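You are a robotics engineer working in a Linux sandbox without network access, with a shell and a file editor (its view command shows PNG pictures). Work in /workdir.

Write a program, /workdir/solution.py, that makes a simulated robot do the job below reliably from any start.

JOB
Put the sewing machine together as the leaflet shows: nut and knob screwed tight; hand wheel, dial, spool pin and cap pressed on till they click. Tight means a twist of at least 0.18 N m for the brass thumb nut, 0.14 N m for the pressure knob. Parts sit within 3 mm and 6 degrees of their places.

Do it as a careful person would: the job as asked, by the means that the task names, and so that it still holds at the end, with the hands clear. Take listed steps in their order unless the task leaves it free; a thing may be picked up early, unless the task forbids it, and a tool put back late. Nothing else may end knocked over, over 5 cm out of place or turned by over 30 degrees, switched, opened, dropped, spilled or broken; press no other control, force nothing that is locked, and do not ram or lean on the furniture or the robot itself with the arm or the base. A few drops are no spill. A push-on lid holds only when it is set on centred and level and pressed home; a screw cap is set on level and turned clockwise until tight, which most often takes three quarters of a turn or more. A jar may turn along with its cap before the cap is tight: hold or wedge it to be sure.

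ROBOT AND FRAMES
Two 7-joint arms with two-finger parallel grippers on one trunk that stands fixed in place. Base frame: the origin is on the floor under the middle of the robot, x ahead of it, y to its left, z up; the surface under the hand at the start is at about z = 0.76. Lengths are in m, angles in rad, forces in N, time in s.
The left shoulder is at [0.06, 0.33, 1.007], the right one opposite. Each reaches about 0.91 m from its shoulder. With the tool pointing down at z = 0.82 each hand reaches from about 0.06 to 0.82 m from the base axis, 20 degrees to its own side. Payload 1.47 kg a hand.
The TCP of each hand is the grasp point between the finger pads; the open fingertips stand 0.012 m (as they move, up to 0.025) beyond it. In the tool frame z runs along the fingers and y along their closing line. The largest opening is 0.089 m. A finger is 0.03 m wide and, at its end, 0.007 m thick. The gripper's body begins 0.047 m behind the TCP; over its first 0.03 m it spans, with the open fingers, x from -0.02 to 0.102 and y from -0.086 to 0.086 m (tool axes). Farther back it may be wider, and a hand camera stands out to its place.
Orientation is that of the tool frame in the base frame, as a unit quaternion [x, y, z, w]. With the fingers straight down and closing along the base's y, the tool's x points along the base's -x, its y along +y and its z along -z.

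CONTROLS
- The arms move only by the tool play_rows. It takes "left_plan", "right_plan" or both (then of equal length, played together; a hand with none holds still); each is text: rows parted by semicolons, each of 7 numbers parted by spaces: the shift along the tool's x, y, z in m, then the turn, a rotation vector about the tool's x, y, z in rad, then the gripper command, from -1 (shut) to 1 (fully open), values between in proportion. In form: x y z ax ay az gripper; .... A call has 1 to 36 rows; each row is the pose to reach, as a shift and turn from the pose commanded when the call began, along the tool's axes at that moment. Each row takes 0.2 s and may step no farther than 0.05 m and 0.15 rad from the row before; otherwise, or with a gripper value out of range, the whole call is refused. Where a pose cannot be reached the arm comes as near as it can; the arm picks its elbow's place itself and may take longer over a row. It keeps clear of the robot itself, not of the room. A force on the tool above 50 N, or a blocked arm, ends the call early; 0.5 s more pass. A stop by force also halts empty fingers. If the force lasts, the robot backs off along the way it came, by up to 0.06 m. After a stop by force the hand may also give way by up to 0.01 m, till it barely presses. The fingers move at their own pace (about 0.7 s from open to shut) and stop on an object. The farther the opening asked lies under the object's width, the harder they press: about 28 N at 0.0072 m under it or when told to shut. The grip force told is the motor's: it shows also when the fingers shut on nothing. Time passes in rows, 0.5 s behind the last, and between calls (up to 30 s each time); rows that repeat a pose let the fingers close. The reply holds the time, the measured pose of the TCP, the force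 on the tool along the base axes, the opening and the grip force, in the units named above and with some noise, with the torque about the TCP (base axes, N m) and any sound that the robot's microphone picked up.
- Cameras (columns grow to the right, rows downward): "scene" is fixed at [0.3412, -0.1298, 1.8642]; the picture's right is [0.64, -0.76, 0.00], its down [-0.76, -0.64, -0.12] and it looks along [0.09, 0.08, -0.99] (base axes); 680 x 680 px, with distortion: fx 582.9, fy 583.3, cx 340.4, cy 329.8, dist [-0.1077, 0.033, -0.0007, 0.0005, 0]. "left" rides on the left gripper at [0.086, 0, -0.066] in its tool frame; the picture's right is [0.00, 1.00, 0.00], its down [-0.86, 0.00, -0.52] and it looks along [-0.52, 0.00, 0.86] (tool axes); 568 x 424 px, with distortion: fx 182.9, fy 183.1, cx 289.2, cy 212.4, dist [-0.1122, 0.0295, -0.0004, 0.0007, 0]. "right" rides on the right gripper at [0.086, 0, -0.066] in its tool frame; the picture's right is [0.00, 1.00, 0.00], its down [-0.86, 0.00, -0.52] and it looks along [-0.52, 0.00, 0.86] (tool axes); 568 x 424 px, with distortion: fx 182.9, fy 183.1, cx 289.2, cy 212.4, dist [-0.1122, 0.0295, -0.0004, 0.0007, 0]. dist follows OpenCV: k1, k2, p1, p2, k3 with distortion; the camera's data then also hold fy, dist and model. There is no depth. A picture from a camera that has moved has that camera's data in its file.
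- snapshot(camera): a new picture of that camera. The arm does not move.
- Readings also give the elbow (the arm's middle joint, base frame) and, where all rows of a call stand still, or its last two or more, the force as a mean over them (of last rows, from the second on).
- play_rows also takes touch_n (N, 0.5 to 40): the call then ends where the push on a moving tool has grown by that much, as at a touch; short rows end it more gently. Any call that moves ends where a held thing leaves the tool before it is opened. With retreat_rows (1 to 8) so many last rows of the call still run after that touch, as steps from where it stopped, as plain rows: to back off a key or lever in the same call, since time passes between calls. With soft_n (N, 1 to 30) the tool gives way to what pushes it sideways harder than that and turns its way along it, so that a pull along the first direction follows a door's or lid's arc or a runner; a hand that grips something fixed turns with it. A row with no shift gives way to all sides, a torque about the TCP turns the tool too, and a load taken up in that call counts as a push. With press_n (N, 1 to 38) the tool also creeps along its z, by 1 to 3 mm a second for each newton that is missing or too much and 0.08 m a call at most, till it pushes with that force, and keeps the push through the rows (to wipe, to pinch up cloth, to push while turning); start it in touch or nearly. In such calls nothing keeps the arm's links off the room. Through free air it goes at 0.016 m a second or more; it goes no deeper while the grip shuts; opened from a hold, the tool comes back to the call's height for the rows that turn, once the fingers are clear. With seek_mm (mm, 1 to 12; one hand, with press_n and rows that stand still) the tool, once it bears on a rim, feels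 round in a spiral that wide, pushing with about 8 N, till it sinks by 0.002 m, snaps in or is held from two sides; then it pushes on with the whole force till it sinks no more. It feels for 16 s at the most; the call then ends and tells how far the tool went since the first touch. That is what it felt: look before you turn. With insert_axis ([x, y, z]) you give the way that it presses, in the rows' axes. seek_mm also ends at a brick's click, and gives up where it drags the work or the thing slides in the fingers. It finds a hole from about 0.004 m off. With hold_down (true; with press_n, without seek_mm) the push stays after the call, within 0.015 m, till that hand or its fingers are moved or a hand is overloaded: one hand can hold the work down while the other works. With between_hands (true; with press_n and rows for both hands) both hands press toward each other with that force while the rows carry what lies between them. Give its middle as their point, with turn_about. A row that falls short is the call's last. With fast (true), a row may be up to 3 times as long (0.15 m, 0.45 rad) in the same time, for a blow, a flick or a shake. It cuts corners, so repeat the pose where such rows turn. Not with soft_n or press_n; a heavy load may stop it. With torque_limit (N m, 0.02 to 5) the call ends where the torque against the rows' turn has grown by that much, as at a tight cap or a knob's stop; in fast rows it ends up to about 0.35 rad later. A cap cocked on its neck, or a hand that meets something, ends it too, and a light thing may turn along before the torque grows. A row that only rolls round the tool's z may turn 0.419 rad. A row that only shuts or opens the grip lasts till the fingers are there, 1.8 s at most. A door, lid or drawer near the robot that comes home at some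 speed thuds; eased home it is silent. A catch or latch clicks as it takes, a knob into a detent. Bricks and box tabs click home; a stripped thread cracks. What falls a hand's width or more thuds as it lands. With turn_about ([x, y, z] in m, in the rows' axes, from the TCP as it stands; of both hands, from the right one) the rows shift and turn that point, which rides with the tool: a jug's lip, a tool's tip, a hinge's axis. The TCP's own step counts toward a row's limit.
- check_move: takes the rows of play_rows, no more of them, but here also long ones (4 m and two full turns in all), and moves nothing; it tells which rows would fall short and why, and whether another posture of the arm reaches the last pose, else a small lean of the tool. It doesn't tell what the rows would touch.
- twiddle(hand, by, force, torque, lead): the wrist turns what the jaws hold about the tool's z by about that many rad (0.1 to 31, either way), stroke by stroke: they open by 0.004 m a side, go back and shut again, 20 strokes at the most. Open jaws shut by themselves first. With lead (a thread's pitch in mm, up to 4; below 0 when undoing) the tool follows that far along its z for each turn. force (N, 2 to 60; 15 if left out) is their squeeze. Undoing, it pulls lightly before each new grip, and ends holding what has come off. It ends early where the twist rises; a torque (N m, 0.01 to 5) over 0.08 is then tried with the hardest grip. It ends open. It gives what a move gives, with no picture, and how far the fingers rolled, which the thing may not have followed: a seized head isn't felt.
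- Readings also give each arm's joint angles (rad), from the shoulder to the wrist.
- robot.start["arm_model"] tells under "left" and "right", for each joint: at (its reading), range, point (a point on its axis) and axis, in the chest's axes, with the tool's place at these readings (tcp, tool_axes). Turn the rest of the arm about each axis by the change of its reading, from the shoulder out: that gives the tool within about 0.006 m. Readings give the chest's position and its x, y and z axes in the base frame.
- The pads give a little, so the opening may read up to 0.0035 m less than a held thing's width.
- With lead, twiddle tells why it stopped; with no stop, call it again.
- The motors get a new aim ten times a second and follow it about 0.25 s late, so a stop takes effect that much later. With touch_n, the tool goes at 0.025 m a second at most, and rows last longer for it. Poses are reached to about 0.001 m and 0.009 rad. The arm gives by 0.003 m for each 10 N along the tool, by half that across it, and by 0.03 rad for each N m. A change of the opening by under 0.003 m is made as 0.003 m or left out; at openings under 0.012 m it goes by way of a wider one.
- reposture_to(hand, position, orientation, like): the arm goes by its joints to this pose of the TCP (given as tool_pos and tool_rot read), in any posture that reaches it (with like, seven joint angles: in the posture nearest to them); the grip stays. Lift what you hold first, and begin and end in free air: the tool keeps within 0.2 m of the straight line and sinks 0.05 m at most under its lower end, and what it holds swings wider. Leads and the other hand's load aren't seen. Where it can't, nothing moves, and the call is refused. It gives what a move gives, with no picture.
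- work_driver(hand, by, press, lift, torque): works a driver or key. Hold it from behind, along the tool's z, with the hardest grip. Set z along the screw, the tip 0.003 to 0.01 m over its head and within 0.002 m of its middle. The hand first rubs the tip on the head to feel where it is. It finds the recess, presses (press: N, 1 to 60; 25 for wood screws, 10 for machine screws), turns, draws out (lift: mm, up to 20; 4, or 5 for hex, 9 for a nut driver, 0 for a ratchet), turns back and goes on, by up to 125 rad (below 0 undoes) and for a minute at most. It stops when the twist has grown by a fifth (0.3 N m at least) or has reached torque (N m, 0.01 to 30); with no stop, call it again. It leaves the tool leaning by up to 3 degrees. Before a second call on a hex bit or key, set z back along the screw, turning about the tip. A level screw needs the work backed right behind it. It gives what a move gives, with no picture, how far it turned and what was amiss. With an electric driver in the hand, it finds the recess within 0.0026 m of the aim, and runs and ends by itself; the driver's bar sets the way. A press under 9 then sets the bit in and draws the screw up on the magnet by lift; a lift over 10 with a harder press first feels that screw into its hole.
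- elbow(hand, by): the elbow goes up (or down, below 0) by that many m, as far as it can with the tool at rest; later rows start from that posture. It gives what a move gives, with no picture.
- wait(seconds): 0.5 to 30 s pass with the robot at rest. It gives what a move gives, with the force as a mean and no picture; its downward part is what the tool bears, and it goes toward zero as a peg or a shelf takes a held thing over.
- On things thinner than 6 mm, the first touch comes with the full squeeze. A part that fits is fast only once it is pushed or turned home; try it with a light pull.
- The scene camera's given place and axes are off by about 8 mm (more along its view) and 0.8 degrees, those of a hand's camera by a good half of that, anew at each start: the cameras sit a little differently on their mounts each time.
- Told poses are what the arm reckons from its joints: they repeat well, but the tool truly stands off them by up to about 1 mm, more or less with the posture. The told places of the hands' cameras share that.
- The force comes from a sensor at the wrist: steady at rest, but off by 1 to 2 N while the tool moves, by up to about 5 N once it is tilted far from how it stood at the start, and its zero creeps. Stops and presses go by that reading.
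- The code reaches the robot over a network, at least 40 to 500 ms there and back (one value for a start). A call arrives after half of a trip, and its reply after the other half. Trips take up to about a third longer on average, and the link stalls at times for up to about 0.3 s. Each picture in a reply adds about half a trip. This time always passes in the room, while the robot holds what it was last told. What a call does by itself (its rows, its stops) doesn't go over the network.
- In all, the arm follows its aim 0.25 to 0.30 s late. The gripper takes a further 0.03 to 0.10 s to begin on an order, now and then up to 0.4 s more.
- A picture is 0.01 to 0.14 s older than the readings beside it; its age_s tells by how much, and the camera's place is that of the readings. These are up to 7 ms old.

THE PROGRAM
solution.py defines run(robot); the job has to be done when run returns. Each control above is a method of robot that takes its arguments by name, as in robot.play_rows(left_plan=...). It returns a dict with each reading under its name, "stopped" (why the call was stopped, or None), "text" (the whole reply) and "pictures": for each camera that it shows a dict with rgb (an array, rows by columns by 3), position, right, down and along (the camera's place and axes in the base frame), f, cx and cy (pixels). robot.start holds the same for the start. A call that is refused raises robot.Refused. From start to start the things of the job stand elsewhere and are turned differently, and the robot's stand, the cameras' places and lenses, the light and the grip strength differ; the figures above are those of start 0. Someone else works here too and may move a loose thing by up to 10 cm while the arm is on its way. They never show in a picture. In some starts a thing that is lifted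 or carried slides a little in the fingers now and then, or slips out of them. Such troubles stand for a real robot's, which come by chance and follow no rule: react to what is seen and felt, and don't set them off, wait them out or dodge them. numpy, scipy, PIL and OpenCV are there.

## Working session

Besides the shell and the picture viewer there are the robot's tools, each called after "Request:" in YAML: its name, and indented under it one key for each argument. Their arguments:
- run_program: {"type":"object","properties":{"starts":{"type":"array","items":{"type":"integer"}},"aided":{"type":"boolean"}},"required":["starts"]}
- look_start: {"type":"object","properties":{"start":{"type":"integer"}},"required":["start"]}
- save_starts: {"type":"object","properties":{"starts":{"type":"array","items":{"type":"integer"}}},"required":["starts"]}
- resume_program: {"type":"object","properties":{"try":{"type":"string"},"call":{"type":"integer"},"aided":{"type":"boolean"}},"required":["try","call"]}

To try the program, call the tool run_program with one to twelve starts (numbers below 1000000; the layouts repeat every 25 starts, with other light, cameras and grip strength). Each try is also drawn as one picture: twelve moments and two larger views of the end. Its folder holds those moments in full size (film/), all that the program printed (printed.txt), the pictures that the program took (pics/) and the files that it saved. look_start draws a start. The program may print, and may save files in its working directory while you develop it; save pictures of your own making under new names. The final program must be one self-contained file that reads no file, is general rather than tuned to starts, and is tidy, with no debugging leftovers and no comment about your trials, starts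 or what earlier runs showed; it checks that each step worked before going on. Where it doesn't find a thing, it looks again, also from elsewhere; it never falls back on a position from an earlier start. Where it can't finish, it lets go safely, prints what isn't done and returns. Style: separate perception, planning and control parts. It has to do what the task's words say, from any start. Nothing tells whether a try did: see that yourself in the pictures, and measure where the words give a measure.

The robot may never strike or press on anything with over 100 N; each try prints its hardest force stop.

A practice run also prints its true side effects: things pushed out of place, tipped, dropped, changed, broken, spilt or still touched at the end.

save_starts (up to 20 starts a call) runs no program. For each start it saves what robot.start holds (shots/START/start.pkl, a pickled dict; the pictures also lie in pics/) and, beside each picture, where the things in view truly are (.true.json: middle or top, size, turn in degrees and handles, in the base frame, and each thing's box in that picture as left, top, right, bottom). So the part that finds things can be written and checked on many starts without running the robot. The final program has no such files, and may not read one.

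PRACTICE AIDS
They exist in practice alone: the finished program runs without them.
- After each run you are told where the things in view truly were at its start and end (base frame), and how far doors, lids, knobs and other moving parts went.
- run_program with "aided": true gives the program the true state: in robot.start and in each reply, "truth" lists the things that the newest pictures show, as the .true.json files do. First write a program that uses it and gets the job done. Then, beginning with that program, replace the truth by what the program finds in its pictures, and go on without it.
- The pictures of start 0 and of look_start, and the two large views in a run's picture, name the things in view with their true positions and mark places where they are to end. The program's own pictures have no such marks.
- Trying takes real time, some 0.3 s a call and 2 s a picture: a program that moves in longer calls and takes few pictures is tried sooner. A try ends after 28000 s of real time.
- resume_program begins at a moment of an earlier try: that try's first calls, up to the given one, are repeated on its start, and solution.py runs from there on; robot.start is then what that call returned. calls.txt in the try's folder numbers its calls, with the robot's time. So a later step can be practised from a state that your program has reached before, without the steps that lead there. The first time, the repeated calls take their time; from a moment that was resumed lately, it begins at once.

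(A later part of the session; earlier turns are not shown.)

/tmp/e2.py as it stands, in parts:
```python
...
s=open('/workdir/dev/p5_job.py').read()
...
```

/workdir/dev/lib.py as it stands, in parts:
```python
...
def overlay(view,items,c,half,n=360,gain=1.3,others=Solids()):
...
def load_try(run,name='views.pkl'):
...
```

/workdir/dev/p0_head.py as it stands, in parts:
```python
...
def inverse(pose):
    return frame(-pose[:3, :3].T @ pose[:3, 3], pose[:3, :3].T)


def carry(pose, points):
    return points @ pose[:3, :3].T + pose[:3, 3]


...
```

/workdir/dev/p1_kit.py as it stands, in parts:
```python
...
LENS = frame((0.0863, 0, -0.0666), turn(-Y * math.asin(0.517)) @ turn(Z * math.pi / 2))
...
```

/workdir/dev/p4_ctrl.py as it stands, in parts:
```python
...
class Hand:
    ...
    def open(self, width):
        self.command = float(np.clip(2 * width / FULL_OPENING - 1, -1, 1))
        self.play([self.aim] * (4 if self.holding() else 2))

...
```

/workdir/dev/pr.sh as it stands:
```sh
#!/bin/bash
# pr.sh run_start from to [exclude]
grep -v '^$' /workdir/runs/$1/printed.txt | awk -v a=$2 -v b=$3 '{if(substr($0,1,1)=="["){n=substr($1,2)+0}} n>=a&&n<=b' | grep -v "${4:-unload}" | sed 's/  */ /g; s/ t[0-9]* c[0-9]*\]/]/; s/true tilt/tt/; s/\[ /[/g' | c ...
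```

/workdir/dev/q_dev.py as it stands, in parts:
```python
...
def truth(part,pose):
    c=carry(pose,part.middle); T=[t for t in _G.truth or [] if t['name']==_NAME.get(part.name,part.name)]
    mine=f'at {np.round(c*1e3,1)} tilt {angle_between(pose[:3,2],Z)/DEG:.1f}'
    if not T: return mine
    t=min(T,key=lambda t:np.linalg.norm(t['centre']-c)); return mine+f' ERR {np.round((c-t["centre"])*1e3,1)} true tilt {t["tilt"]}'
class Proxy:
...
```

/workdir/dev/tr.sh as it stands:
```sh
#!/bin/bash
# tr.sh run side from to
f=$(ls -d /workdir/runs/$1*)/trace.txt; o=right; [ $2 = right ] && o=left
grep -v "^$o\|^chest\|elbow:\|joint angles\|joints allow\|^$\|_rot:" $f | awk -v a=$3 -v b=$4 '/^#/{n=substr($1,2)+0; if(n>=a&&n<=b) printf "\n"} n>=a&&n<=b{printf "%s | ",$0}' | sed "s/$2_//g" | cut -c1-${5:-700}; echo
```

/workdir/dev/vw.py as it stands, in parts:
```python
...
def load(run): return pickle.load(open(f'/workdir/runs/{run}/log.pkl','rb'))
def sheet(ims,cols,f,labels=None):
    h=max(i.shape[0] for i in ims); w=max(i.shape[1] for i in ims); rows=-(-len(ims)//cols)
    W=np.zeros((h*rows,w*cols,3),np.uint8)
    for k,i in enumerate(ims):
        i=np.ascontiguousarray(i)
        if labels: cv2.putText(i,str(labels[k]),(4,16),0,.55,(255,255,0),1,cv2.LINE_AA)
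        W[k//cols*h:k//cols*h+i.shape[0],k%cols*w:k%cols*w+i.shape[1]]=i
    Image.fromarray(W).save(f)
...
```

```bash
cd /workdir; grep -a -v '^$' runs/020_start80/printed.txt | awk '/===== tension dial/{p=1} p' | grep -av "mispl\|elbow\|unload" | sed 's/  */ /g; s/ t[0-9]* c[0-9]*\]/]/; s/true tilt/tt/; s/\[ /[/g' | cut -c1-150 | head -90
```

```text
[618] ===== tension dial
[624] examine tension dial 2 0.76 0.71 0.92 341.91 at [425.3 250.7 783.7] tilt 90.0 ERR [0.3 0.7 0.7] tt 90
[624] plan left True False 1.23 [-20.87 0. 16.4 ] [-0. -90. -0.]
[627] hover 0.71 163.62 [0.9 0.4 0. 0. 0. 0. ] at [426.1 251.1 783.7] tilt 90.0 ERR [1.1 1.1 0.7] tt 90
[631] shut 27.5 27.8 [-0.15 -0.56 0.18] [0.3 -0.5 -0. -0. -0.1 0.1] 28.1
[632] gripped 0.57 161.64 [-0.4 0.5 0. 0. 1.6 -0. ] at [425.7 251.1 783.8] tilt 88.4 ERR [0.7 1.1 0.8] tt 90
[634] load 27.5 0.65 165.89 [0.3 -0.1 -0.3 -0. 0.2 -0. ] at [425. 251.1 819.1] tilt 88.6 ERR [1. 1.1 1.1] tt 90
[634] now at [424.7 251.1 818.9] tilt 88.4 ERR [0.7 1.1 0.9] tt 90
[636] load 27.5 0.48 98.06 [-0.1 -0. -0.2 -0. -1.8 0.1] at [519. 69.1 902.1] tilt 89.6 ERR [1. 0.1 1.1] tt 93
[636] now at [519. 68.9 901.8] tilt 91.2 ERR [1. -0.1 0.8] tt 93
[636] machine machine arm 0.65 2157.11 [0.1 -0.6 0. -0. -0. -0. ]
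[638] felt True 9.08 [-9.1 0.3 0.1 -0. 0. 0.3] [-0.3 -0.6 0. ]
[639] felt True 9.08 [-9.1 0.3 -0. -0. 0. 0.3] [0.1 -0.6 -0.1]
[640] seek [-0.5 1. 2.8 0.2 1.8 -0.2] [-6.5 0.99 2.8 ] stopped in row 12 (left hand): it sank and bears again, or is held from two sides; the commande
[641] felt True 0.42 [-0.5 0.8 2.9 0.2 1.8 -0.2] [-0.8 -0.6 -0.2]
[642] seated (np.float64(0.38126848354266074), np.float64(29.19538719579582), array([-1.1, 0.2, 2.6, 0.2, 3. , 0.2]), 'at [540.6 70.1 905. ] tilt 88.3
[642] press 0.0 0.0 0.0 [0. 0. 0. 0. 0. 0.] [0. 0. 0.] 
[643] press 1.0 2.84 0.45 [0.4 0.4 0.1 0.1 0.3 0.1] [-2.85 1.49 1.27] 
[644] press 2.0 4.99 0.65 [0.6 0.4 0.1 0.1 0.4 -0. ] [-5.01 1.7 2.01] 
[645] press 3.0 6.77 0.84 [0.8 0.3 0. 0. 0.5 -0. ] [-6.81 1.65 2.67] 
[646] press 4.0 8.34 0.94 [0.9 0.3 0. 0. 0.5 0.1] [-8.38 3.17 3.43] 
[647] press 5.0 10.09 1.15 [1.1 0.3 0.1 0. 0.6 -0.1] [-10.14 3.26 4.13] 
[648] press 6.0 11.65 1.35 [1.3 0.4 0.1 0.1 0.7 -0.2] [-11.72 3.18 4.71] 
[649] press 7.0 13.14 1.74 [1.7 0.7 0. 0.1 0.8 -0.2] [-13.2 4.88 5.36] 
[650] press 8.0 14.6 1.94 [1.9 0.7 0. 0.1 0.8 -0.2] [-14.67 4.79 5.74] 
[651] press 9.0 16.23 2.24 [2.2 0.7 0. 0.1 0.9 -0.3] [-16.31 4.77 6.15] 
[652] press 10.0 17.83 2.44 [2.4 0.7 0.2 0.1 1. -0.3] [-17.9 6.51 6.67] 
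[653] press 11.0 18.11 3.85 [3.8 0.5 0.3 0.1 1. -0.3] [-18.19 6.25 6.92] 
[654] press 12.0 18.12 4.47 [4.4 0.4 1.1 0.1 1.1 -0.4] [-18.2 5.99 6.83] 
[655] press 13.0 18.78 5.57 [5.5 0.5 1.4 0.1 1.1 -0.4] [-18.89 6.39 8.53] 
[656] press 14.0 19.0 6.37 [6.3 0.5 1.4 0.1 1.1 -0.4] [-19.12 6.42 8.75] 
[657] press 15.0 19.02 7.18 [7.1 0.3 1.7 0.1 1.1 -0.4] [-19.14 6.66 8.9 ] 
[658] press 16.0 19.92 9.0 [8.9 0.4 2.6 0.1 1.1 -0.4] [-20.07 7.1 10.44] 
[659] press 17.0 20.05 10.01 [9.9 0.3 2.8 0.1 1.1 -0.4] [-20.18 7.41 10.1 ] 
[666] load 27.5 0.56 91.79 [-0. -0. -0.3 0. -1.9 -0.1] at [519.6 69.6 901.6] tilt 89.6 ERR [0.6 0.6 1.6] tt 93
[666] now at [519.6 69.5 901.2] tilt 91.5 ERR [0.6 0.5 1.2] tt 93
[666] machine machine arm 0.47 2068.18 [1.4 -1.5 0.2 0.1 -0. -2. ]
[669] felt True 9.66 [-9.6 0.5 -0.6 -0.2 -0.2 0.3] [-0.9 -0.3 0.5]
[670] felt True 9.76 [-9.7 0.4 -0.6 -0.2 -0.2 0.3] [-0.3 -0.7 -0.4]
[671] seek [-1.4 0.6 2.4 0.7 1.5 0.5] [-5.69 0.68 1.78] stopped in row 12 (left hand): it sank and bears again, or is held from two sides; the command
[672] felt True 1.4 [-1.4 0.5 2.4 0.7 1.5 0.4] [-1. -0.5 0. ]
[673] seated (0.1625000003621875, 1e-09, array([3.1, 0. , 2.2, 0.7, 1.5, -1.6]), 'at [544.9 70. 904.5] tilt 89.8 ERR [0.9 0. 0.5] tt 91')
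[673] press 0.0 0.0 0.0 [0. 0. 0. 0. 0. 0.] [0. 0. 0.] 
[674] press 1.0 1.73 0.24 [0.2 0.1 0.1 0. 0.1 -0. ] [-1.74 -0.38 0.31] 
[675] press 2.0 5.11 0.44 [0.4 0.1 0.1 0.1 0.2 0.1] [-5.13 0.96 1.41] 
[676] press 3.0 6.82 0.64 [0.6 0.1 0.2 0.1 0.4 -0.1] [-6.85 1.01 1.88] 
[677] press 4.0 8.2 0.94 [0.9 0.1 0.2 0.3 0.6 0.1] [-8.23 2.28 2.5 ] 
[678] press 5.0 9.96 1.24 [1.2 0.1 0.2 0.2 0.7 0.1] [-10. 2.37 3.11] 
[679] press 6.0 11.56 1.44 [1.4 0.2 0.2 0.2 0.8 0.1] [-11.62 2.32 3.73] 
[680] press 7.0 12.97 1.64 [1.6 -0.1 0.2 0.4 0.9 0.1] [-13.02 3.8 4.53] 
[681] press 8.0 14.69 1.94 [1.9 -0.1 0.2 0.4 0.9 0.1] [-14.76 3.84 5.26] 
[682] press 9.0 16.52 2.14 [2.1 0.1 0.3 0.2 1. 0.1] [-16.61 3.86 5.97] 
[683] press 10.0 18.55 3.25 [3.2 0. 0.5 0.4 1.2 0.1] [-18.65 5.13 7.18] 
[684] press 11.0 18.41 3.15 [3.1 -0.1 0.4 0.4 1.2 0.1] [-18.51 4.96 6.93] 
[685] press 12.0 18.68 4.36 [4.3 -0.2 0.9 0.4 1.2 0.1] [-18.77 5.25 7.06] 
[686] press 13.0 19.28 5.77 [5.7 -0.2 1.5 0.4 1.3 0. ] [-19.4 5.5 8.43] 
[687] press 14.0 18.95 6.58 [6.5 -0.2 2. 0.4 1.3 0. ] [-19.07 5.64 8.46] 
[688] press 15.0 19.86 7.69 [7.6 -0.1 2.4 0.4 1.3 0. ] [-20.01 5.8 9.94] 
[689] press 16.0 19.84 8.4 [8.3 -0.3 2.5 0.4 1.3 0. ] [-19.99 5.71 9.6 ] 
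[690] press 17.0 19.71 9.1 [9. -0.4 2.8 0.2 1.3 0. ] [-19.85 5.62 9.36] 
[691] press 18.0 20.12 11.12 [11. -0.4 3.7 0.2 1.3 0. ] [-20.29 5.77 10.8 ] 
[698] load 27.5 0.59 93.08 [-0. -0. -0.2 0. -1.9 -0.1] at [519.5 70.3 901.9] tilt 89.5 ERR [0.5 0.3 0.9] tt 93
[698] now at [519.6 70.2 901.5] tilt 91.4 ERR [0.6 0.2 0.5] tt 93
[698] machine machine arm 0.51 1936.95 [6. -1.8 0.1 0. -0. -1. ]
[701] felt True 8.57 [-8.6 0.5 0.2 -0. -0.1 0. ] [-0.3 -0.6 -0.6]
[702] felt True 8.47 [-8.5 0.5 0.3 -0. -0.1 0. ] [-0.4 -0.6 -0.5]
[703] seek [-0.2 0.8 2.6 0.5 1.9 -0.2] [-6.09 0.21 1.61] stopped in row 12 (left hand): it sank and bears again, or is held from two sides; the comman
[704] felt True 0.02 [-0.1 0.7 2.5 0.6 2.1 -0.3] [-1.1 -0.3 -0.4]
[705] seated (0.1625000003621875, 1e-09, array([7. , -0.6, 2. , 0.6, 2.1, -1.3]), 'at [548.7 69.4 904.4] tilt 89.2 ERR [0.7 0.4 0.4] tt 91')
[705] press 0.0 0.0 0.0 [0. 0. 0. 0. 0. 0.] [0. 0. 0.] 
[706] press 1.0 1.48 0.56 [0.6 0.1 0.1 -0. 0.1 -0.1] [-1.5 -0.64 0.53] 
[707] press 2.0 5.54 0.56 [0.6 0.1 -0. -0.2 -0.1 -0.1] [-5.57 0.79 1.71] 
[708] press 3.0 6.96 0.66 [0.7 0.1 -0. -0.2 0. -0.1] [-7.01 0.75 2.37] 
[709] press 4.0 8.57 0.76 [0.8 0.1 -0. -0.2 0.1 -0.1] [-8.61 2.4 3.21] 
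[710] press 5.0 10.11 0.76 [0.8 0.2 -0.2 -0.2 0.1 -0.1] [-10.17 2.31 3.83] 
[711] press 6.0 13.27 0.96 [1. 0.2 -0.1 -0.2 0.5 -0.1] [-13.34 3.84 5.15] 
[712] press 7.0 15.27 1.16 [1.2 0.2 -0.1 -0.2 0.5 -0.1] [-15.35 4.09 5.77] 
[713] press 8.0 15.41 1.36 [1.4 0.1 -0. -0.2 0.6 -0.3] [-15.49 4.07 5.74] 
[714] press 9.0 18.07 2.07 [2.1 0.1 0.4 -0. 0.6 -0.3] [-18.15 5.72 6.91] 
[715] press 10.0 17.8 2.88 [2.9 -0. 0.6 -0. 0.6 -0.2] [-17.88 5.78 6.57] 
[716] press 11.0 18.11 4.29 [4.3 0.2 1.1 -0. 0.7 -0.2] [-18.21 5.24 7.13] 
[717] press 12.0 18.8 5.3 [5.3 -0. 1.7 -0. 0.7 -0.2] [-18.92 5.46 8.26] 
[718] press 13.0 18.81 5.3 [5.3 -0. 1.6 -0. 0.7 -0.2] [-18.93 5.3 8.23] 
[719] press 14.0 18.98 6.31 [6.3 -0.2 1.8 -0. 0.8 -0.1] [-19.11 5.04 8.47] 
[720] press 15.0 18.99 7.32 [7.3 -0.2 2.3 -0. 0.8 -0.1] [-19.12 5.09 8.55] 
[721] press 16.0 19.51 8.84 [8.8 -0.5 3. -0. 1. -0.1] [-19.68 4.52 9.68] 
[722] press 17.0 19.87 9.74 [9.7 -0.4 3.3 0.1 0.9 0. ] [-20.05 5.33 10.74] 
[727] TROUBLE tension dial it would not go in
[729] load 27.5 0.65 163.81 [0.3 -0.1 -0.3 0. -0. -0. ] at [425.1 251.5 817. ] tilt 90.3 ERR [1.1 0.5 1. ] tt 92
[729] now at [424.9 251.4 816.7] tilt 90.3 ERR [0.9 0.4 0.7] tt 92
```

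```bash
cd /workdir; dev/pr.sh 020_start80 730 830 "mispl\|elbow\|unload" 150 | head -60; cat runs/020_start80/*.txt 2>/dev/null | grep -a -i "side effect\|went\|dial" | tail -5 | cut -c1-200; ls runs/020_start80
```

```text
[737] examine tension dial 2 0.74 0.69 0.9 373.08 at [424.4 251.1 783.7] tilt 90.0 ERR [0.4 1.1 0.7] tt 90
[737] plan right True False 2.85 [20.87 0. 16.4 ] [0. 90. 0.]
[743] hover 0.58 151.34 [0.2 -0.3 -0. 0. 0. -0. ] at [424.7 250.8 783.6] tilt 90.0 ERR [0.7 0.8 0.6] tt 90
[747] shut 28.1 27.8 [0.42 0.54 0.59] [-0.3 0.1 -0.3 0.1 0. -0.1] 27.9
[748] gripped 0.68 161.53 [-0.9 0.3 0. 0. 4.3 0.6] at [423.7 251.1 784. ] tilt 85.6 ERR [-1.3 1.1 1. ] tt 89
[750] load 28.1 0.73 167.9 [0.2 0.1 0.3 -0. 1.3 -0.1] at [423.9 251.1 819.2] tilt 84.4 ERR [-1.1 1.1 1.2] tt 89
[750] now at [424.1 251. 819.3] tilt 85.7 ERR [-0.9 1. 1.3] tt 89
[752] load 28.1 0.71 166.43 [0.1 0. -0.2 -0. 0.2 -0. ] at [519.1 71.2 900.9] tilt 90.9 ERR [-0.9 1.2 0.9] tt 95
[752] now at [519.2 71.2 900.7] tilt 91.2 ERR [-0.8 1.2 0.7] tt 95
[752] machine machine arm 0.74 353.28 [9. -1.7 -0.1 0. -0. -1. ]
[755] felt True 9.33 [-9.3 0.8 -0.1 -0. -0.1 -0.2] [0.2 1.1 0.8]
[756] felt True 9.12 [-9.1 0.7 0.1 -0. -0.1 -0.2] [0.2 0.8 0.6]
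[757] seek [-2.2 1. 2.7 -0.7 2.6 0. ] [-5.04 0.07 2.55] stopped in row 11 (right hand): it sank and bears again, or is held from two sides; the comman
[758] felt True 2.17 [-2.2 1. 2.7 -0.7 2.6 0. ] [-0.9 1.5 0.2]
[759] seated (np.float64(0.6740994955988532), np.float64(120.6159329065497), array([7.4, -0.5, 2.1, -0.7, 3.4, -1.3]), 'at [549.1 69.5 904.6] tilt 87.
[759] press 0.0 0.0 0.0 [0. 0. 0. 0. 0. 0.] [0. 0. 0.] 
[760] press 1.0 1.5 0.23 [0.2 -0. -0.2 0. 0.1 -0. ] [-1.52 -0.43 0.44] 
[761] press 2.0 3.41 0.53 [0.5 0.1 -0.2 -0.1 0.3 -0.1] [-3.46 -1.71 1.17] 
[762] press 3.0 5.57 1.22 [1.2 0.4 -0.5 -0.2 0.4 -0. ] [-5.67 -3.51 1.86] 
[763] press 4.0 6.48 1.32 [1.3 0.3 -0.5 -0.1 0.5 -0. ] [-6.57 -3.05 2.04] 
[764] press 5.0 8.47 1.52 [1.5 0.4 -0.4 -0.1 0.5 -0. ] [-8.6 -4.47 2.85] 
[765] press 6.0 10.55 1.62 [1.6 0.5 -0.5 -0.4 0.4 0.2] [-10.7 -4.84 3.34] 
[766] press 7.0 10.43 1.72 [1.7 0.5 -0.5 -0.4 0.4 0.2] [-10.58 -4.75 3.19] 
[767] press 8.0 12.35 1.82 [1.8 0.5 -0.3 -0.6 0.5 0.2] [-12.54 -6.06 4.07] 
[768] press 9.0 14.37 2.12 [2.1 0.6 -0.3 -0.6 0.5 0.2] [-14.57 -6.27 4.47] 
[769] press 10.0 14.45 2.32 [2.3 0.7 -0.3 -0.6 0.5 0.2] [-14.65 -6.32 4.39] 
[770] press 11.0 15.43 3.53 [3.5 0.4 0.1 -0.6 0.7 0.2] [-15.63 -6.55 4.52] snap
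[784] examine tension dial 3 0.43 0.34 0.63 265.22 at [546.3 69.2 904.2] tilt 90.0 ERR [-6.7 0.2 0.2] tt 90
[784] search None [0.5 0.22]
[792] search left [0.37 0.33 0.3 0.26 0.23 0.21 0.21]
[802] search right [0.41 0.37 0.33 0.24 0.19 0.18]
[811] search left [0.41 0.33 0.3 0.22 0.22 0.18 0.18]
[821] search right [0.38 0.33 0.27 0.22 0.21 0.18 0.18 0.17 0.11]
[821] TROUBLE tension dial it was not found
the left tool went since the first touch: [0.0017, 0.0008, -0.0044]
the left tool went since the first touch: [0.0085, 0.0009, 0.0026]
the left tool went since the first touch: [0.0084, 0.0004, 0.0029]
the left tool went since the first touch: [0.0078, 0.0004, 0.0022]
the right tool went since the first touch: [0.0067, 0.0, 0.0023]
calls.txt
film
film.png
pics
printed.txt
solution.py
state_107.pkl
state_138.pkl
state_273.pkl
state_306.pkl
state_340.pkl
state_374.pkl
state_432.pkl
state_539.pkl
state_572.pkl
state_58.pkl
state_618.pkl
trace.txt
views.bin
views.pkl
```

```bash
cd /workdir; dev/pr.sh 020_start82 138 148 "mispl\|unload" 150; dev/tr.sh 020_start82 left 145 147 600;  dev/pr.sh 020_start82 225 300 "mispl\|unload" 170; echo; dev/pr.sh 020_start91 160 200 "mispl\|unload" 150
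```

```text
[138] hover 0.81 94.77 [0. -0. 0. 0. -0. -0.] at [578.6 247.1 774.7] tilt 180.0 ERR [0.6 0.1 -0.3] tt 0
[142] shut 20.4 20.2 [0.01 -0.44 0.43] [-0. -0.6 -0.4 -0. -0.1 -0. ] 27.3
[143] gripped 0.77 95.78 [0.1 0.3 0. 0. -0.2 -0. ] at [578.6 246.8 774.7] tilt 179.8 ERR [0.6 0.8 -1.3] tt 0
[145] load 20.4 0.75 99.47 [1.6 -0.2 -1.3 0. -0.4 0. ] at [578.3 246.9 812.6] tilt 179.7 ERR [0.3 -0.1 1.6] tt 0
[145] now at [578.4 246.7 810.5] tilt 180.0 ERR [0.4 -0.3 -0.5] tt 0
[147] TROUBLE lower bobbin the left hand did not get where it was sent

#145 snapshot {'camera': 'left'} | 
#146 play_rows {'plan': '34 rows .. 0.07119 0.23946 -0.01581 -1.38929 0.10462 1.21160 -1.00000'} | t: 344.5 | tool_pos: [0.5352, 0.0107, 0.9058] | force: [0.3, -0.2, 0.3] | torque: [0.08, -0.01, -0.05] | grip_width: 0.0192 | grasp_force: 27.7 | 
#147 play_rows {'plan': '10 rows .. -0.04168 0.06706 0.03383 -0.34949 0.04939 0.10645 -1.00000'} | t: 345.4 | tool_pos: [0.5352, 0.0107, 0.9058] | force: [-0.1, -0.1, 0.5] | torque: [0.09, -0.06, 0.0] | grip_width: 0.0192 | grasp_force: 28.4 | left hand out of reach, approached as far as the arm can: row 1 (row 1: joint 6 at its end (1 is at the shoulder); short by 0.013 m and 0.087 rad) | 

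[228] shut 44.0 44.4 [-0.4 0.03 0.41] [-0.1 0.1 0.1 -0.1 -0. -0.1] 28.4
[229] gripped 0.81 736.76 [0.1 0.3 -0.1 0.2 -0.1 0. ] at [637.2 -50.9 834.8] tilt 0.2 ERR [-1.8 0.1 0.8] tt 0
[231] load 44.0 0.81 730.83 [-0.1 -0.1 0. 0.1 -0. 0. ] at [637.3 -51. 864.5] tilt 0.3 ERR [-1.7 -0. 0.5] tt 0
[231] now at [637.3 -51. 864.5] tilt 0.3 ERR [-1.7 -0. 0.5] tt 0
[233] load 44.0 0.8 734.06 [-0.1 -0.1 0.1 0. -0. -0. ] at [517.2 -50.6 1026.2] tilt 0.3 ERR [-1.8 0.4 0.2] tt 0
[233] now at [517.2 -50.6 1026.2] tilt 0.3 ERR [-1.8 0.4 0.2] tt 0
[233] machine bed 0.16 0.0 [0. 0. 0. 0. 0. 0.]
[235] felt True 123.99 [-0.8 -0.1 124. -0. -0.1 -0.1] [-0.2 0.8 -4.2]
[236] felt True 123.49 [-0.7 0.4 123.5 0.2 -0.3 -0.1] [0. 0.8 -4.3]
[237] seek [-0.1 7.8 115.3 -2. -0.2 -0.3] [0.04 3.4 1.64] stopped in row 12 (right hand): it sank and bears again, or is held from two sides; the commanded pose is now th
[238] felt True 114.59 [0.3 8.3 114.6 -2.3 -0.1 -0.4] [-0.5 1.9 -3.6]
[239] seek [-2.2 10.1 112.1 -3.2 -0.8 -0.3] [0.28 0.68 3.5 ] None
[240] felt True 112.49 [-2.4 9.9 112.5 -3.2 -0.8 -0.3] [3.5 -0.7 -0.7]
[243] load 44.0 0.5 722.32 [1.1 -0. -1.8 -0.1 1.2 -0.4] at [517.2 -50.4 1027.1] tilt 1.0 ERR [-1.8 1.6 0.1] tt 4
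[243] now at [517.2 -50.4 1027.1] tilt 1.0 ERR [-1.8 1.6 0.1] tt 4
[243] machine bed 0.26 48.55 [-14.1 -15. -0. 0. -0. -6. ]
[246] felt True 135.58 [0.5 0.2 135.6 -0.2 -0. 0.1] [-0.2 0.2 -4.2]
[247] felt True 134.18 [0.2 -0.2 134.2 -0.4 -0.2 0.1] [0.1 0. -4.2]
[248] felt True 133.78 [0.2 -0.4 133.8 -0. 0.1 0.1] [-0.3 0.1 -4. ]
[249] seek [1.1 -6.9 67.6 -8.9 0.3 -0.4] [-0.21 0.27 -1.13] None
[250] felt True 67.08 [0.3 -7. 67.1 -9. 0.5 -0.7] [-0.3 -2.4 -1.9]
[251] seek [-0.2 -27.1 35.4 -14.4 0.1 -0.2] [-0.38 -3.21 0.95] stopped in row 12 (right hand): it sank and bears again, or is held from two sides; the commanded pose is n
[252] felt True 35.28 [-0.1 -27.4 35.3 -14.2 0.3 -0.2] [0.2 -0.1 -2. ]
[255] load 44.0 0.1 712.57 [0.1 0. -1. 0.1 0.2 -0.2] at [516.8 -50.6 1026.9] tilt 0.4 ERR [-2.2 4.4 -4.1] tt 27
[255] now at [517.3 -50.8 1026.3] tilt 0.2 ERR [-1.7 4.2 -4.7] tt 27
[255] machine bed 0.16 0.0 [0. 0. 0. 0. 0. 0.]
[258] felt True 97.02 [-0.5 -1.1 97. -0.5 -0. 0.1] [0.3 -2.4 -4. ]
[259] felt True 94.92 [-0.9 -1. 94.9 -1. -0.2 -0.2] [-0.2 -3. -3. ]
[260] felt True 94.82 [-0.4 -1.7 94.8 -0.7 -0.5 -0.4] [-0.3 -2.2 -3.7]
[261] seek [-0.8 -27.4 39.5 -7.8 -0.6 -0.6] [-0.29 -2.93 -0.85] None
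[262] felt True 37.02 [-1.1 -29.4 37. -7.7 -0.5 -0.5] [0.3 -2.3 -3.2]
[263] felt True 37.22 [-1.6 -29.1 37.2 -7.7 -0.5 -0.4] [0.4 -2.4 -2.8]
[264] seek [-2.1 -33.2 31.7 -7.7 -0.4 0.2] [-0.45 -3.72 1.52] stopped in row 12 (right hand): it sank and bears again, or is held from two sides; the commanded pose is no
[265] felt True 31.62 [-1.9 -33.5 31.6 -7.6 -0.4 0.1] [0. -0.4 -1.8]
[266] TROUBLE machine arm it would not go in
[268] load 44.0 0.78 744.04 [1.7 0.1 -0.7 0.1 0.4 0.5] at [639.6 -52.4 859.5] tilt 0.6 ERR [-1.4 0.6 0.5] tt 1
[268] now at [639.6 -52.4 859.5] tilt 0.6 ERR [-1.4 0.6 0.5] tt 1
[277] examine machine arm 2 0.73 0.73 0.98 1851.2 at [638.9 -51. 834.7] tilt 0.4 ERR [-1.1 -0. 0.7] tt 0
[277] plan right True False 2.04 [0. 79. 96.47] [-0. -0. -90.]
[280] hover 0.71 1092.47 [-0.1 -0.9 -0.1 -0.2 -0.1 -0. ] at [638.7 -51.7 834.3] tilt 0.5 ERR [-1.3 -0.7 0.3] tt 0
[284] shut 44.0 44.4 [-0.27 0.13 0.84] [0.1 0.5 -0.1 -0.2 -0.1 -0.1] 27.3
[285] gripped 0.6 719.54 [-0.6 0.7 0.2 0.2 0.3 -0.1] at [638.6 -51.3 834.8] tilt 0.1 ERR [-1.4 -0.3 0.8] tt 0
[287] load 44.0 0.64 714.89 [-0.5 0.1 -0.7 0. -0.3 -0.1] at [639.1 -51.5 864.9] tilt 0.3 ERR [-0.9 0.5 0.9] tt 0
[287] now at [639.1 -51.5 864.9] tilt 0.3 ERR [-0.9 0.5 0.9] tt 0
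[289] load 44.0 0.61 715.53 [-0.2 -0. -0.3 0. -0.1 -0. ] at [517.2 -50.5 1026.8] tilt 0.1 ERR [-0.8 -0.5 0.8] tt 0
[289] now at [517.2 -50.5 1026.8] tilt 0.1 ERR [-0.8 -0.5 0.8] tt 0
[289] machine bed 0.16 0.0 [0. 0. 0. 0. 0. 0.]
[293] felt True 0.08 [0.6 -0.1 0.1 -0.3 0.1 -0. ] [0. -0.2 -1.5]
[294] seated (np.float64(0.6170104271808642), np.float64(716.756048604914), array([-0.2, -0.4, 0.7, -0.5, 0.1, -0.2]), 'at [517.2 -50.5 874.8] tilt 0.5 ERR [-1.8 0.5 0.8]

[160] gripped 0.77 508.46 [0.2 -0. 0.1 -0.1 -0.4 -0.1] at [704.7 295.5 786. ] tilt 0.4 ERR [-0.3 0.5 -0. ] tt 0
[162] load 10.1 0.77 508.68 [0.1 0.1 -0.3 -0.5 -0.1 -0.1] at [704.5 295.3 815.9] tilt 0.7 ERR [-0.5 0.3 0.9] tt 0
[162] now at [704.5 295.3 815.9] tilt 0.7 ERR [-0.5 0.3 0.9] tt 0
[164] load 10.1 0.73 509.32 [0.3 -0. -0.1 0.2 -0.3 -0.1] at [597.4 184.9 829.6] tilt 0.6 ERR [0.4 -0.1 0.6] tt 1
[164] now at [597.4 184.9 829.6] tilt 0.6 ERR [0.4 -0.1 0.6] tt 1
[164] machine bed 0.86 823.85 [0.1 -0.2 0.3 -0. -0. 0. ]
[166] felt True 0.41 [0.5 0.2 0.4 0.2 -0.2 0.1] [0.4 0.2 0.3]
[167] seated (np.float64(0.7515805848472094), np.float64(462.42730368129), array([2.1, -0.8, 2.7, -2.6, -0. , 0.3]), 'at [598.9 184.6 816.2] tilt 2.6 
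[173] examine needle plate 2 0.72 0.74 0.96 1244.08 at [597.1 184.9 813.3] tilt 0.0 ERR [0.1 -0.1 0.3] tt 0
[173] refresh bed 0.86 1796.24 [0.3 0.1 0.1 -0. -0. 0. ] False
[173] == checkpoint needle plate
[173] ===== machine arm
[177] examine machine arm 2 0.75 0.8 0.9 2070.03 at [737.5 99.1 834.7] tilt 0.4 ERR [-1.5 0.1 0.7] tt 0
[177] plan left True False 3.36 [0. 86.12 103.44] [-5.89 -5.89 -89.86]
[178] TROUBLE machine arm the left hand has no clear way
[184] examine machine arm 2 0.73 0.78 0.9 1773.1 at [737.7 99.2 834.7] tilt 0.2 ERR [-1.3 0.2 0.7] tt 0
[184] plan left True False 5.56 [0. 85.94 117.66] [-17.65 17.65 88.74]
[188] hover 0.8 979.22 [-0.6 -0.1 -0. -0. -0. -0. ] at [737.1 99.1 834.7] tilt 0.2 ERR [-1.9 0.1 0.7] tt 0
[192] shut 44.1 44.4 [0.28 0.08 0.37] [-0.2 0.4 0.5 0. -0.2 -0. ] 27.8
[193] gripped 0.83 803.15 [0.4 0.1 -0. 0. -0.3 -0. ] at [737.1 99.1 834.7] tilt 0.5 ERR [-1.9 0.1 0.7] tt 0
[195] load 44.1 0.82 803.15 [-0. 0. -0. 0. -0. -0.] at [737.8 98.3 864.5] tilt 0.5 ERR [-1.2 0.3 0.5] tt 0
[195] now at [737.8 98.3 864.5] tilt 0.5 ERR [-1.2 0.3 0.5] tt 0
[197] load 44.1 0.8 806.11 [0. 0. 0.2 -0. 0. 0. ] at [618.2 99.1 1026.2] tilt 0.1 ERR [-1.8 0.1 0.2] tt 1
[197] now at [618.2 99.1 1026.2] tilt 0.1 ERR [-1.8 0.1 0.2] tt 1
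[197] machine bed 0.16 0.0 [0. 0. 0. 0. 0. 0.]
```

```bash
cd /workdir; dev/pr.sh 020_start91 385 480 "mispl\|unload" 150; echo; dev/pr.sh 020_start95 236 260 "mispl\|unload" 150; echo;  dev/pr.sh 020_start95 470 540 "mispl\|unload" 150
```

```text
[387] felt True 4.12 [0.1 0.3 4.1 -0.2 -0.5 0. ] [0.8 0.6 0.9]
[388] felt True 4.02 [-0. 0.3 4. -0.2 -0.3 0.1] [0.7 0.7 1.2]
[389] seek [-1.6 -0.2 1.9 0.7 -2. 0.6] [0.28 0.8 7.95] None
[390] felt True 2.11 [-1.4 -0.3 2.1 0.7 -1.6 0.8] [-0.9 2.7 1.8]
[391] seek [-1.2 -0.3 2. 0.4 -1.7 0.8] [0.29 2.46 7.96] stopped in row 12 (left hand): it sank and bears again, or is held from two sides; the command
[392] felt True 2.01 [-1.2 -0.3 2. 0.4 -1.7 0.8] [0.9 0.7 0.7]
[393] seated (np.float64(0.47278066222492837), np.float64(89.27922949274713), array([-0.5, 0.2, 1.9, 0.7, -1.6, 0.8]), 'at [603.6 184.8 898.7] tilt 1.
[401] examine needle bar 3 0.61 0.75 0.43 503.91 at [603.3 184.4 896.1] tilt 0.0 ERR [-0.7 0.4 12.1] tt 0
[401] refresh bed 0.76 5921.83 [0.4 -0.1 -0. -0. 0. -0. ] False
[401] refresh machine arm 0.74 3601.53 [-0.2 -0.1 -0.1 -0.1 0.1 -0.1] at [617.4 97.8 875.1] tilt 0.3 ERR [-1.6 -0.2 1.1] tt 0
[401] refresh top cover 0.81 1607.48 [-0. -0.2 0. 0. -0. -0.1] at [617.1 74.1 937.9] tilt 0.4 ERR [0.1 0.1 0.9] tt 0
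[401] == checkpoint needle bar
[401] ===== spool pin
[406] examine spool pin 2 0.76 0.67 1.0 338.04 at [714.7 -185. 805.4] tilt 0.0 ERR [-0.3 -0. 0.4] tt 0
[406] plan right True False 1.33 [-5.02 0. 31.26] [0. -7.5 0. ]
[410] hover 0.69 183.6 [0.3 -0.4 0. 0. -0. -0. ] at [714.9 -185.4 805.4] tilt 0.0 ERR [-0.1 -0.4 0.4] tt 0
[414] shut 5.5 6.1 [-0.54 -0.02 -0.02] [0.2 0.6 -0.5 0.1 -0. -0.2] 27.0
[415] gripped 0.34 45.22 [0.5 -0.6 0. 0.5 0.3 0. ] at [716. -185.8 805.4] tilt 0.6 ERR [1. -0.8 -0.6] tt 0
[417] load 5.5 0.36 41.03 [4.9 0. -2.6 -0. 19.3 0. ] at [717.5 -187.1 835.8] tilt 19.3 ERR [2.5 -2.1 -0.2] tt 0
[417] now at [715.6 -185.2 835.2] tilt 0.0 ERR [0.6 -0.2 -0.8] tt 0
[419] load 5.5 0.4 41.89 [-0.1 0. -0.4 0.2 -2.6 -0. ] at [616.3 67. 978.5] tilt 2.6 ERR [-0.7 0. 4.5] tt 0
[419] now at [617.3 66.9 978.1] tilt 0.3 ERR [0.3 -0.1 4.1] tt 0
[419] machine machine arm 0.75 1460.72 [0.6 0.1 -0.2 0. -0. -0. ]
[421] felt True 5.52 [0.2 0.2 5.5 -0.1 -0.2 0.1] [-0.7 -0.2 0.4]
[422] felt True 5.52 [0.1 0.4 5.5 -0.1 -0.2 0.1] [-0.6 -0.3 0.5]
[423] seek [-1.1 -1.1 5.5 1.4 -1. -0.4] [-0.86 -1.28 7.37] stopped in row 12 (right hand): it sank and bears again, or is held from two sides; the com
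[424] felt True 5.5 [-1.2 -1. 5.5 1.5 -1.1 -0.5] [-0.4 0.5 0.8]
[425] seek [-1.6 -1.6 5.5 2.2 -1.9 -0.7] [-0.16 0.03 7.33] stopped in row 12 (right hand): it sank and bears again, or is held from two sides; the com
[426] felt True 5.4 [-1.6 -1.6 5.4 2.2 -2.2 -0.7] [0.5 0.8 1.1]
[429] load 5.5 0.51 33.34 [-0. 0. -0.2 0.1 1.1 -0. ] at [617.3 66.1 978.8] tilt 2.0 ERR [0.3 0.1 3.8] tt 1
[429] now at [616.8 66.1 978.6] tilt 0.9 ERR [-0.2 0.1 3.6] tt 1
[429] machine machine arm 0.75 1454.33 [0.2 -0. -0.2 -0. -0. -0. ]
[432] felt True 5.54 [0.5 0.5 5.5 0.1 0.3 -0.1] [-0.6 -0.2 0.4]
[433] felt True 5.54 [0.5 0.6 5.5 0.1 0.3 -0.1] [-0.5 -0.3 0.6]
[434] seek [-1.2 -0.4 5.5 0.7 -1.1 -0.3] [-1.26 -0.93 7.21] stopped in row 12 (right hand): it sank and bears again, or is held from two sides; the co
[435] felt True 5.53 [-1.2 -0.5 5.5 1. -1.4 -0.3] [0.3 0.4 1.3]
[436] seek [-0.1 0.5 5.6 0.3 -0.8 -0.1] [0.31 0.49 7.59] stopped in row 12 (right hand): it sank and bears again, or is held from two sides; the comma
[437] felt True 5.64 [-0.1 0.5 5.6 0.3 -0.8 -0.1] [-0.9 -1. 0.4]
[440] load 5.5 0.48 38.05 [-0.1 0. -0.3 0.2 -1.8 -0. ] at [616.4 66.8 979.1] tilt 1.7 ERR [-0.6 -0.2 4.1] tt 0
[440] now at [617.1 66.7 978.8] tilt 0.1 ERR [0.1 -0.3 3.8] tt 0
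[440] machine machine arm 0.75 1458.36 [0.2 -0. -0.2 -0. -0. -0. ]
[442] felt True 5.68 [0.7 0.1 5.7 -0.2 0.3 -0.2] [-0.4 -0.3 0.8]
[443] felt True 5.68 [0.7 0.3 5.7 -0.2 0.3 -0.2] [-0.1 -0.3 0.9]
[444] seek [-1. -0.6 5.3 0.7 -1. -0.2] [-1.81 -1.18 7.29] stopped in row 12 (right hand): it sank and bears again, or is held from two sides; the comm
[445] felt True 5.27 [-1.1 -0.6 5.3 0.8 -1.2 -0.2] [0.3 0.4 1. ]
[446] seek [0.2 0.5 5.4 0.2 -0.8 -0. ] [0.4 0.62 7.6 ] stopped in row 12 (right hand): it sank and bears again, or is held from two sides; the command
[447] felt True 5.48 [0.1 0.5 5.5 0.2 -0.8 0.1] [-1.3 -0.6 0.5]
[448] TROUBLE spool pin it would not go in
[450] load 5.5 0.37 46.08 [-3.7 -0. 9.2 -0.1 -21. -0. ] at [713.4 -181.9 829.4] tilt 21.0 ERR [-2.6 2.1 -5.6] tt 0
[450] now at [716.6 -183.7 839.6] tilt 0.1 ERR [0.6 0.3 4.6] tt 0
[458] examine spool pin 2 0.73 0.64 0.98 327.48 at [715.5 -184.2 805.4] tilt 0.0 ERR [-0.5 -0.2 0.4] tt 0
[458] plan right True False 3.38 [-5.02 0. 31.26] [0. -7.5 0. ]
[462] hover 0.68 184.81 [0.1 -0.4 -0. 0. -0. -0. ] at [715.6 -184.7 805.4] tilt 0.0 ERR [-0.4 -0.7 0.4] tt 0
[466] shut 6.1 6.1 [-0.49 -0.14 0.05] [-0.4 0.2 0.8 -0. -0.3 0. ] 27.1
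[467] gripped 0.3 50.88 [0.6 -0.5 0. 0.2 0.4 0. ] at [716.3 -185.3 805.4] tilt 0.5 ERR [1.3 -0.3 -0.6] tt 0
[469] load 6.1 0.29 56.8 [-0. 0. 0.5 0.2 2.7 -0. ] at [716.5 -185.6 834.5] tilt 2.7 ERR [1.5 -0.6 -1.5] tt 0
[469] now at [715.6 -184.8 835. ] tilt 0.1 ERR [0.6 0.2 -1. ] tt 0
[473] load 6.1 0.31 42.57 [0.1 0. 1. 0.3 4.6 -0.1] at [617.3 68.4 977.1] tilt 5.2 ERR [0.3 2.4 -1.9] tt 1
[473] now at [617. 66.6 978.2] tilt 0.7 ERR [-0. 0.6 -0.8] tt 1
[473] machine machine arm 0.71 1014.05 [-0.1 0.1 0.1 -0. -0. -0. ]
[475] felt True 0.97 [0.6 0.3 1. 0.1 0. 0.1] [-0.2 0.2 0.8]
[476] seated (np.float64(0.27202249673569456), np.float64(40.03621268310421), array([0.3, 1. , 1.2, -0.2, -0.3, 0.1]), 'at [617.4 67.3 959.3] tilt 0.4
[476] press 0.0 0.0 0.0 [0. 0. 0. 0. 0. 0.] [0. 0. 0.] 
[477] press 1.0 1.01 0.06 [0.2 0.1 -0.1 -0. -0.1 0. ] [-0.04 -0.12 1.01] 
[478] press 2.0 2.7 0.06 [0.2 0.2 -0.1 0.2 -0.1 0.1] [-0.35 -0.35 2.7 ] 
[479] press 3.0 3.76 0.06 [0.2 0.2 -0.1 0.2 -0.1 0.1] [-0.82 -0.65 3.77] 
[480] press 4.0 4.86 0.16 [0.3 0.3 -0.2 0.2 -0.1 0.1] [-1.31 -0.97 4.87] 

[242] examine feed dog 3 0.65 0.6 0.77 762.57 at [518.4 135.6 795.6] tilt 5.9 ERR [-0.6 0.6 0.6] tt 0
[242] refresh bed 0.79 3905.91 [-0.1 0.2 0. 0. -0. 0. ] False
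[242] plan left True False 3.33 [-10.15 0. 29.91] [-23.49 0. 178.46]
[245] hover 0.59 178.89 [0.6 -0.1 -0. -0. 0. -0.3] at [519. 135.6 795.6] tilt 5.9 ERR [0. 0.6 0.6] tt 0
[247] TROUBLE feed dog the fingers met something on the way
[255] examine feed dog 3 0.64 0.58 0.8 664.37 at [518.4 135.3 794.3] tilt 0.0 ERR [-0.6 0.3 -0.7] tt 0
[255] refresh bed 0.74 3560.49 [0.1 0.3 0. -0. 0. 0. ] False
[255] == checkpoint feed dog
[255] ===== lower bobbin
[260] examine lower bobbin 2 0.75 0.74 0.87 330.46 at [307.5 269.1 766.4] tilt 0.0 ERR [-0.5 0.1 0.4] tt 0
[260] plan left True False 3.33 [-0.01 0. 33.09] [0. 0. 0.]

[470] gripped 0.35 101.86 [-0.2 -0.3 -0. 0. -0.2 0. ] at [615.4 330.1 848. ] tilt 0.2 ERR [-0.6 0.1 12. ] tt 0
[472] load 14.1 0.52 216.24 [-0. 0.3 0.6 -0.2 1.1 0. ] at [614.5 329.4 975.9] tilt 1.1 ERR [-0.5 0.4 11.9] tt 0
[472] now at [614.5 329.4 975.9] tilt 1.1 ERR [-0.5 0.4 11.9] tt 0
[474] load 14.1 0.68 209.5 [-0. 0. -0.7 0.1 -3.4 0. ] at [497.9 134.7 1015.4] tilt 2.1 ERR [-2.1 -0.3 12.4] tt 0
[474] now at [497.9 134.7 1015.4] tilt 2.1 ERR [-2.1 -0.3 12.4] tt 0
[474] machine machine arm 0.62 1211.05 [0.2 0.2 -0. -0. 0. -0. ]
[477] felt True 108.01 [-2.3 0.2 108. -0.1 -0.2 -0.1] [-0.2 -0.2 0. ]
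[478] felt True 108.01 [-2. -0. 108. -0.1 -0.2 -0.1] [-0.2 -0.5 0.3]
[479] seek [-2.9 -0.5 104.9 -0.2 -0.6 -0.8] [-0.88 -0.16 6.98] None
[480] felt True 105.02 [-2.8 0.4 105. -0.2 -0.1 -0.1] [-0.3 -0.6 0.2]
[481] seek [-5. -6. 102.1 0.3 -0.7 0. ] [-0.88 0.03 6.99] None
[482] felt True 101.37 [-5.5 -6.2 101.3 0.4 -0.2 0.2] [-0.4 -0.1 -0.6]
[485] load 14.1 0.61 212.91 [-1.1 -0. -4.9 0.8 -1.9 0. ] at [498. 134.3 1021. ] tilt 1.0 ERR [-6. -0.7 12. ] tt 3
[485] now at [498. 134.3 1021. ] tilt 1.0 ERR [-6. -0.7 12. ] tt 3
[485] machine machine arm 0.64 1197.24 [0.3 -0. -0. -0. 0. -0. ]
[488] felt True 106.64 [-2.7 -0.1 106.6 -0.6 0.2 0.1] [-0.1 -0.6 0. ]
[489] felt True 106.64 [-2.7 -0.2 106.6 -0.6 0.2 0.1] [-0.2 -0.7 0.3]
[490] seek [-3.3 -0.7 103.4 -0.2 -0.1 -0.9] [-1.13 0.09 6.91] None
[491] felt True 103.65 [-3.3 -0.6 103.6 -0.4 -0.1 0.4] [-0.6 -0.6 0.2]
[492] seek [-1.9 4.5 101.4 -1.3 0.1 1.8] [-1.3 0.03 7.01] None
[493] felt True 101.63 [-1.8 4.9 101.6 -0.8 -0.1 1.7] [-0.7 -1. 0.3]
[496] load 13.7 0.46 289.38 [3.2 0.5 -5.4 0.6 18.2 -0.1] at [512.6 136.1 1022.9] tilt 19.3 ERR [6.6 1.1 13.9] tt 5
[496] now at [512.6 136.1 1022.9] tilt 19.3 ERR [6.6 1.1 13.9] tt 5
[496] machine machine arm 0.65 1157.36 [0.4 0.2 -0. -0. 0. -0. ]
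[500] felt True 22.96 [-1. 0.6 22.9 0.3 0.3 0.5] [-0.6 0. -0.6]
[501] felt True 22.67 [-1.1 0.2 22.6 0.3 0.3 0.3] [-1. -0.2 -0.5]
[502] seek [-6. 0.3 10.3 0.7 2. 0. ] [-4.13 0.42 4.2 ] stopped in row 12 (left hand): it sank and bears again, or is held from two sides; the commande
[503] felt True 10.48 [-6.1 0.3 10.3 0.6 2. 0.1] [-0.6 0.1 0.2]
[504] seek [-5.2 -0.6 10. 1. 2. 0.1] [-2.56 0.74 7.38] None
[505] felt True 10.26 [-5.2 -1.6 10.1 1.1 2. 0.2] [-1.3 1.6 2.8]
[506] TROUBLE needle bar it would not go in
[508] load 13.7 0.31 294.22 [0.3 -0.3 1.1 0.4 8.1 -0.2] at [618.5 328.8 978.3] tilt 7.9 ERR [31.5 0.8 2.3] tt 35
[508] now at [613.8 328.2 979.1] tilt 0.6 ERR [26.8 0.2 3.1] tt 35
[519] examine needle bar 3 0.19 0.16 0.23 261.28 at [590.5 306.1 815.6] tilt 11.9 ERR [59.5 -24.9 41.6] tt 87
[519] search None [0.56 0.42 0.33]
[526] examine needle bar 3 0.61 0.51 0.94 1034.99 at [518.2 331. 775.2] tilt 87.5 ERR [-12.8 0. 1.2] tt 87
[526] plan left True False 9.86 [-19.49 0. 25.76] [0. -30. 0.]
[530] hover 0.56 275.42 [0.6 -0.5 -0. -0. -0. -0. ] at [518.9 330.5 775.2] tilt 87.5 ERR [-12.1 -0.5 1.2] tt 87
[534] shut 14.1 14.0 [0.77 -3.05 -0.15] [0.3 -0.9 0.3 0.3 0. -0. ] 27.9
[535] gripped 0.52 283.39 [-0.6 0.3 -0. 0.1 0.6 1. ] at [518.2 330.5 774.9] tilt 86.9 ERR [-12.8 -0.5 0.9] tt 88
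[537] load 14.1 0.54 269.09 [-4.3 0.2 2.6 -0. -3.7 0. ] at [517.5 330.9 802.3] tilt 83.1 ERR [-12.5 -0.1 -5.7] tt 87
[537] now at [517.5 330.9 802.3] tilt 83.1 ERR [-12.5 -0.1 -5.7] tt 87
[540] load 14.1 0.66 287.64 [0.4 -0.1 0.7 0.7 7. -0.4] at [495.3 133.9 1014.8] tilt 6.0 ERR [3.3 -0.1 11.8] tt 3
[540] now at [495.3 133.9 1014.8] tilt 6.0 ERR [3.3 -0.1 11.8] tt 3
[540] machine machine arm 0.69 1163.97 [1.5 -0.5 -0. 0. -0. -0. ]
```

```bash
cd /workdir; for f in runs/0{16,17,18,19,20}_start*/printed.txt; do echo -n "$(echo $f | cut -d/ -f2): "; grep -a -v '^$' $f | awk '/===== machine arm/{p=1} /===== top cover/{p=0} p' | grep -a "felt\|seek" | awk '{ if ($4=="felt") printf "%s ", $6; else printf "seek "}'; echo -n " || bar: "; grep -a -v '^$' $f | awk '/===== needle bar/{p=1} /===== spool pin/{p=0} p' | grep -a "felt\|seek" | awk '{ if ($4=="felt") printf "%s ", $6; else printf "seek "}';echo -n " || cover: "; grep -a -v '^$' $f | awk '/===== top cover/{p=1} /===== brass/{p=0} p' | grep -a "felt\|seek" | awk '{ if ($4=="felt") printf "%s ", $6; else printf "seek "}'; echo; done | cut -c1-330; dev/pr.sh 020_start82 130 137 "mispl" 150; grep -a -A20 "^#147 " runs/020_start82/trace.txt | grep "left_joint\|left_elbow"; python -c "
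import pickle;s=pickle.load(open('/workdir/shots/0/start.pkl','rb'));print(s['arm_model']['left']['range'])"
```

```text
016_start29:  || bar:  || cover: 
017_start29:  || bar:  || cover: 
018_start29:  || bar: -0.48  || cover: 
019_start29:  || bar:  || cover: 
019_start50: 3.6 1.9 0.4  || bar: -0.46  || cover: 0.23 
019_start51:  || bar:  || cover: 
019_start64: -0.6  || bar: 108.67 1.25  || cover: 0.67 
019_start69: -0.15  || bar: 0.32  || cover: 0.72 
020_start76: -0.19  || bar: 0.35  || cover: -0.16 
020_start77:  || bar:  || cover: 
020_start79:  || bar:  || cover: 
020_start80: 0.04  || bar: 0.82  || cover: -0.0 
020_start82: 123.99 123.49 seek 114.59 seek 112.49 135.58 134.18 133.78 seek 67.08 seek 35.28 97.02 94.92 94.82 seek 37.02 37.22 seek 31.62 0.08  || bar: 107.53 0.33  || cover: 0.11 
020_start91: -0.32  || bar: 4.12 4.02 seek 2.11 seek 2.01  || cover: -0.41 
020_start93: 0.07  || bar: 107.89 107.89 seek 1.99 -1.01  || cover: 0.21 
020_start95: -0.21  || bar: 108.01 108.01 seek 105.02 seek 101.37 106.64 106.64 seek 103.65 seek 101.63 22.96 22.67 seek 10.48 seek 10.26 68.07 67.47 seek 1.66 seek 1.47  || cover: 0.13 
[131] examine feed dog 3 0.67 0.64 0.78 621.57 at [518.8 35.1 794.2] tilt 0.0 ERR [-0.2 0.1 -0.8] tt 0
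[131] refresh bed 0.89 3912.17 [0. 0.3 0. 0. -0. 0.1] False
[131] == checkpoint feed dog
[131] ===== lower bobbin
[135] examine lower bobbin 2 0.79 0.76 0.94 327.17 at [578.6 247.1 774.7] tilt 0.0 ERR [0.6 0.1 -0.3] tt 0
[135] plan left True False 11.72 [-9.92 0. -23.03] [-0. -127.5 -0. ]
left_joint angles: [0.3, 1.37, -0.318, 0.347, -1.955, -1.669, 1.15]
left_elbow: [0.3491, 0.2581, 1.0161]
[[-3.05433, 3.05433], [-2.02458, 2.05949], [-3.05433, 3.05433], [-0.05236, 3.15905], [-3.05433, 3.05433], [-1.65806, 3.10669], [-3.05433, 3.05433]]
```

```bash
cd /workdir; cat > /tmp/t42.py <<'E'
exec(open('/workdir/dev/lib.py').read())
a,V=load_try('020_start95'); w=a.world; p=w.parts['needle bar']; ims=[]
for c in (472,474,485):
    v=V[c]; tool=v.camera.base@v.told@inverse(LENS); pose=tool@v.grip
    ims.append(overlay(v,[],carry(pose,Z*-0.06),0.07,400)); 
v=V[474]; tool=v.camera.base@v.told@inverse(LENS); pose=tool@v.grip
ims.append(overlay(v,[(p.shape,pose)],carry(pose,Z*-0.06),0.07,400))
a,V=load_try('020_start82'); w=a.world; p=w.parts['machine arm']
for c in (233,243,255,289):
    v=V[c]; ims.append(cv2.resize(v.rgb,(400,400)))
sheet(ims,4,'/tmp/a.png')
E
OMP_NUM_THREADS=1 python /tmp/t42.py
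```

```text
(no output)
```

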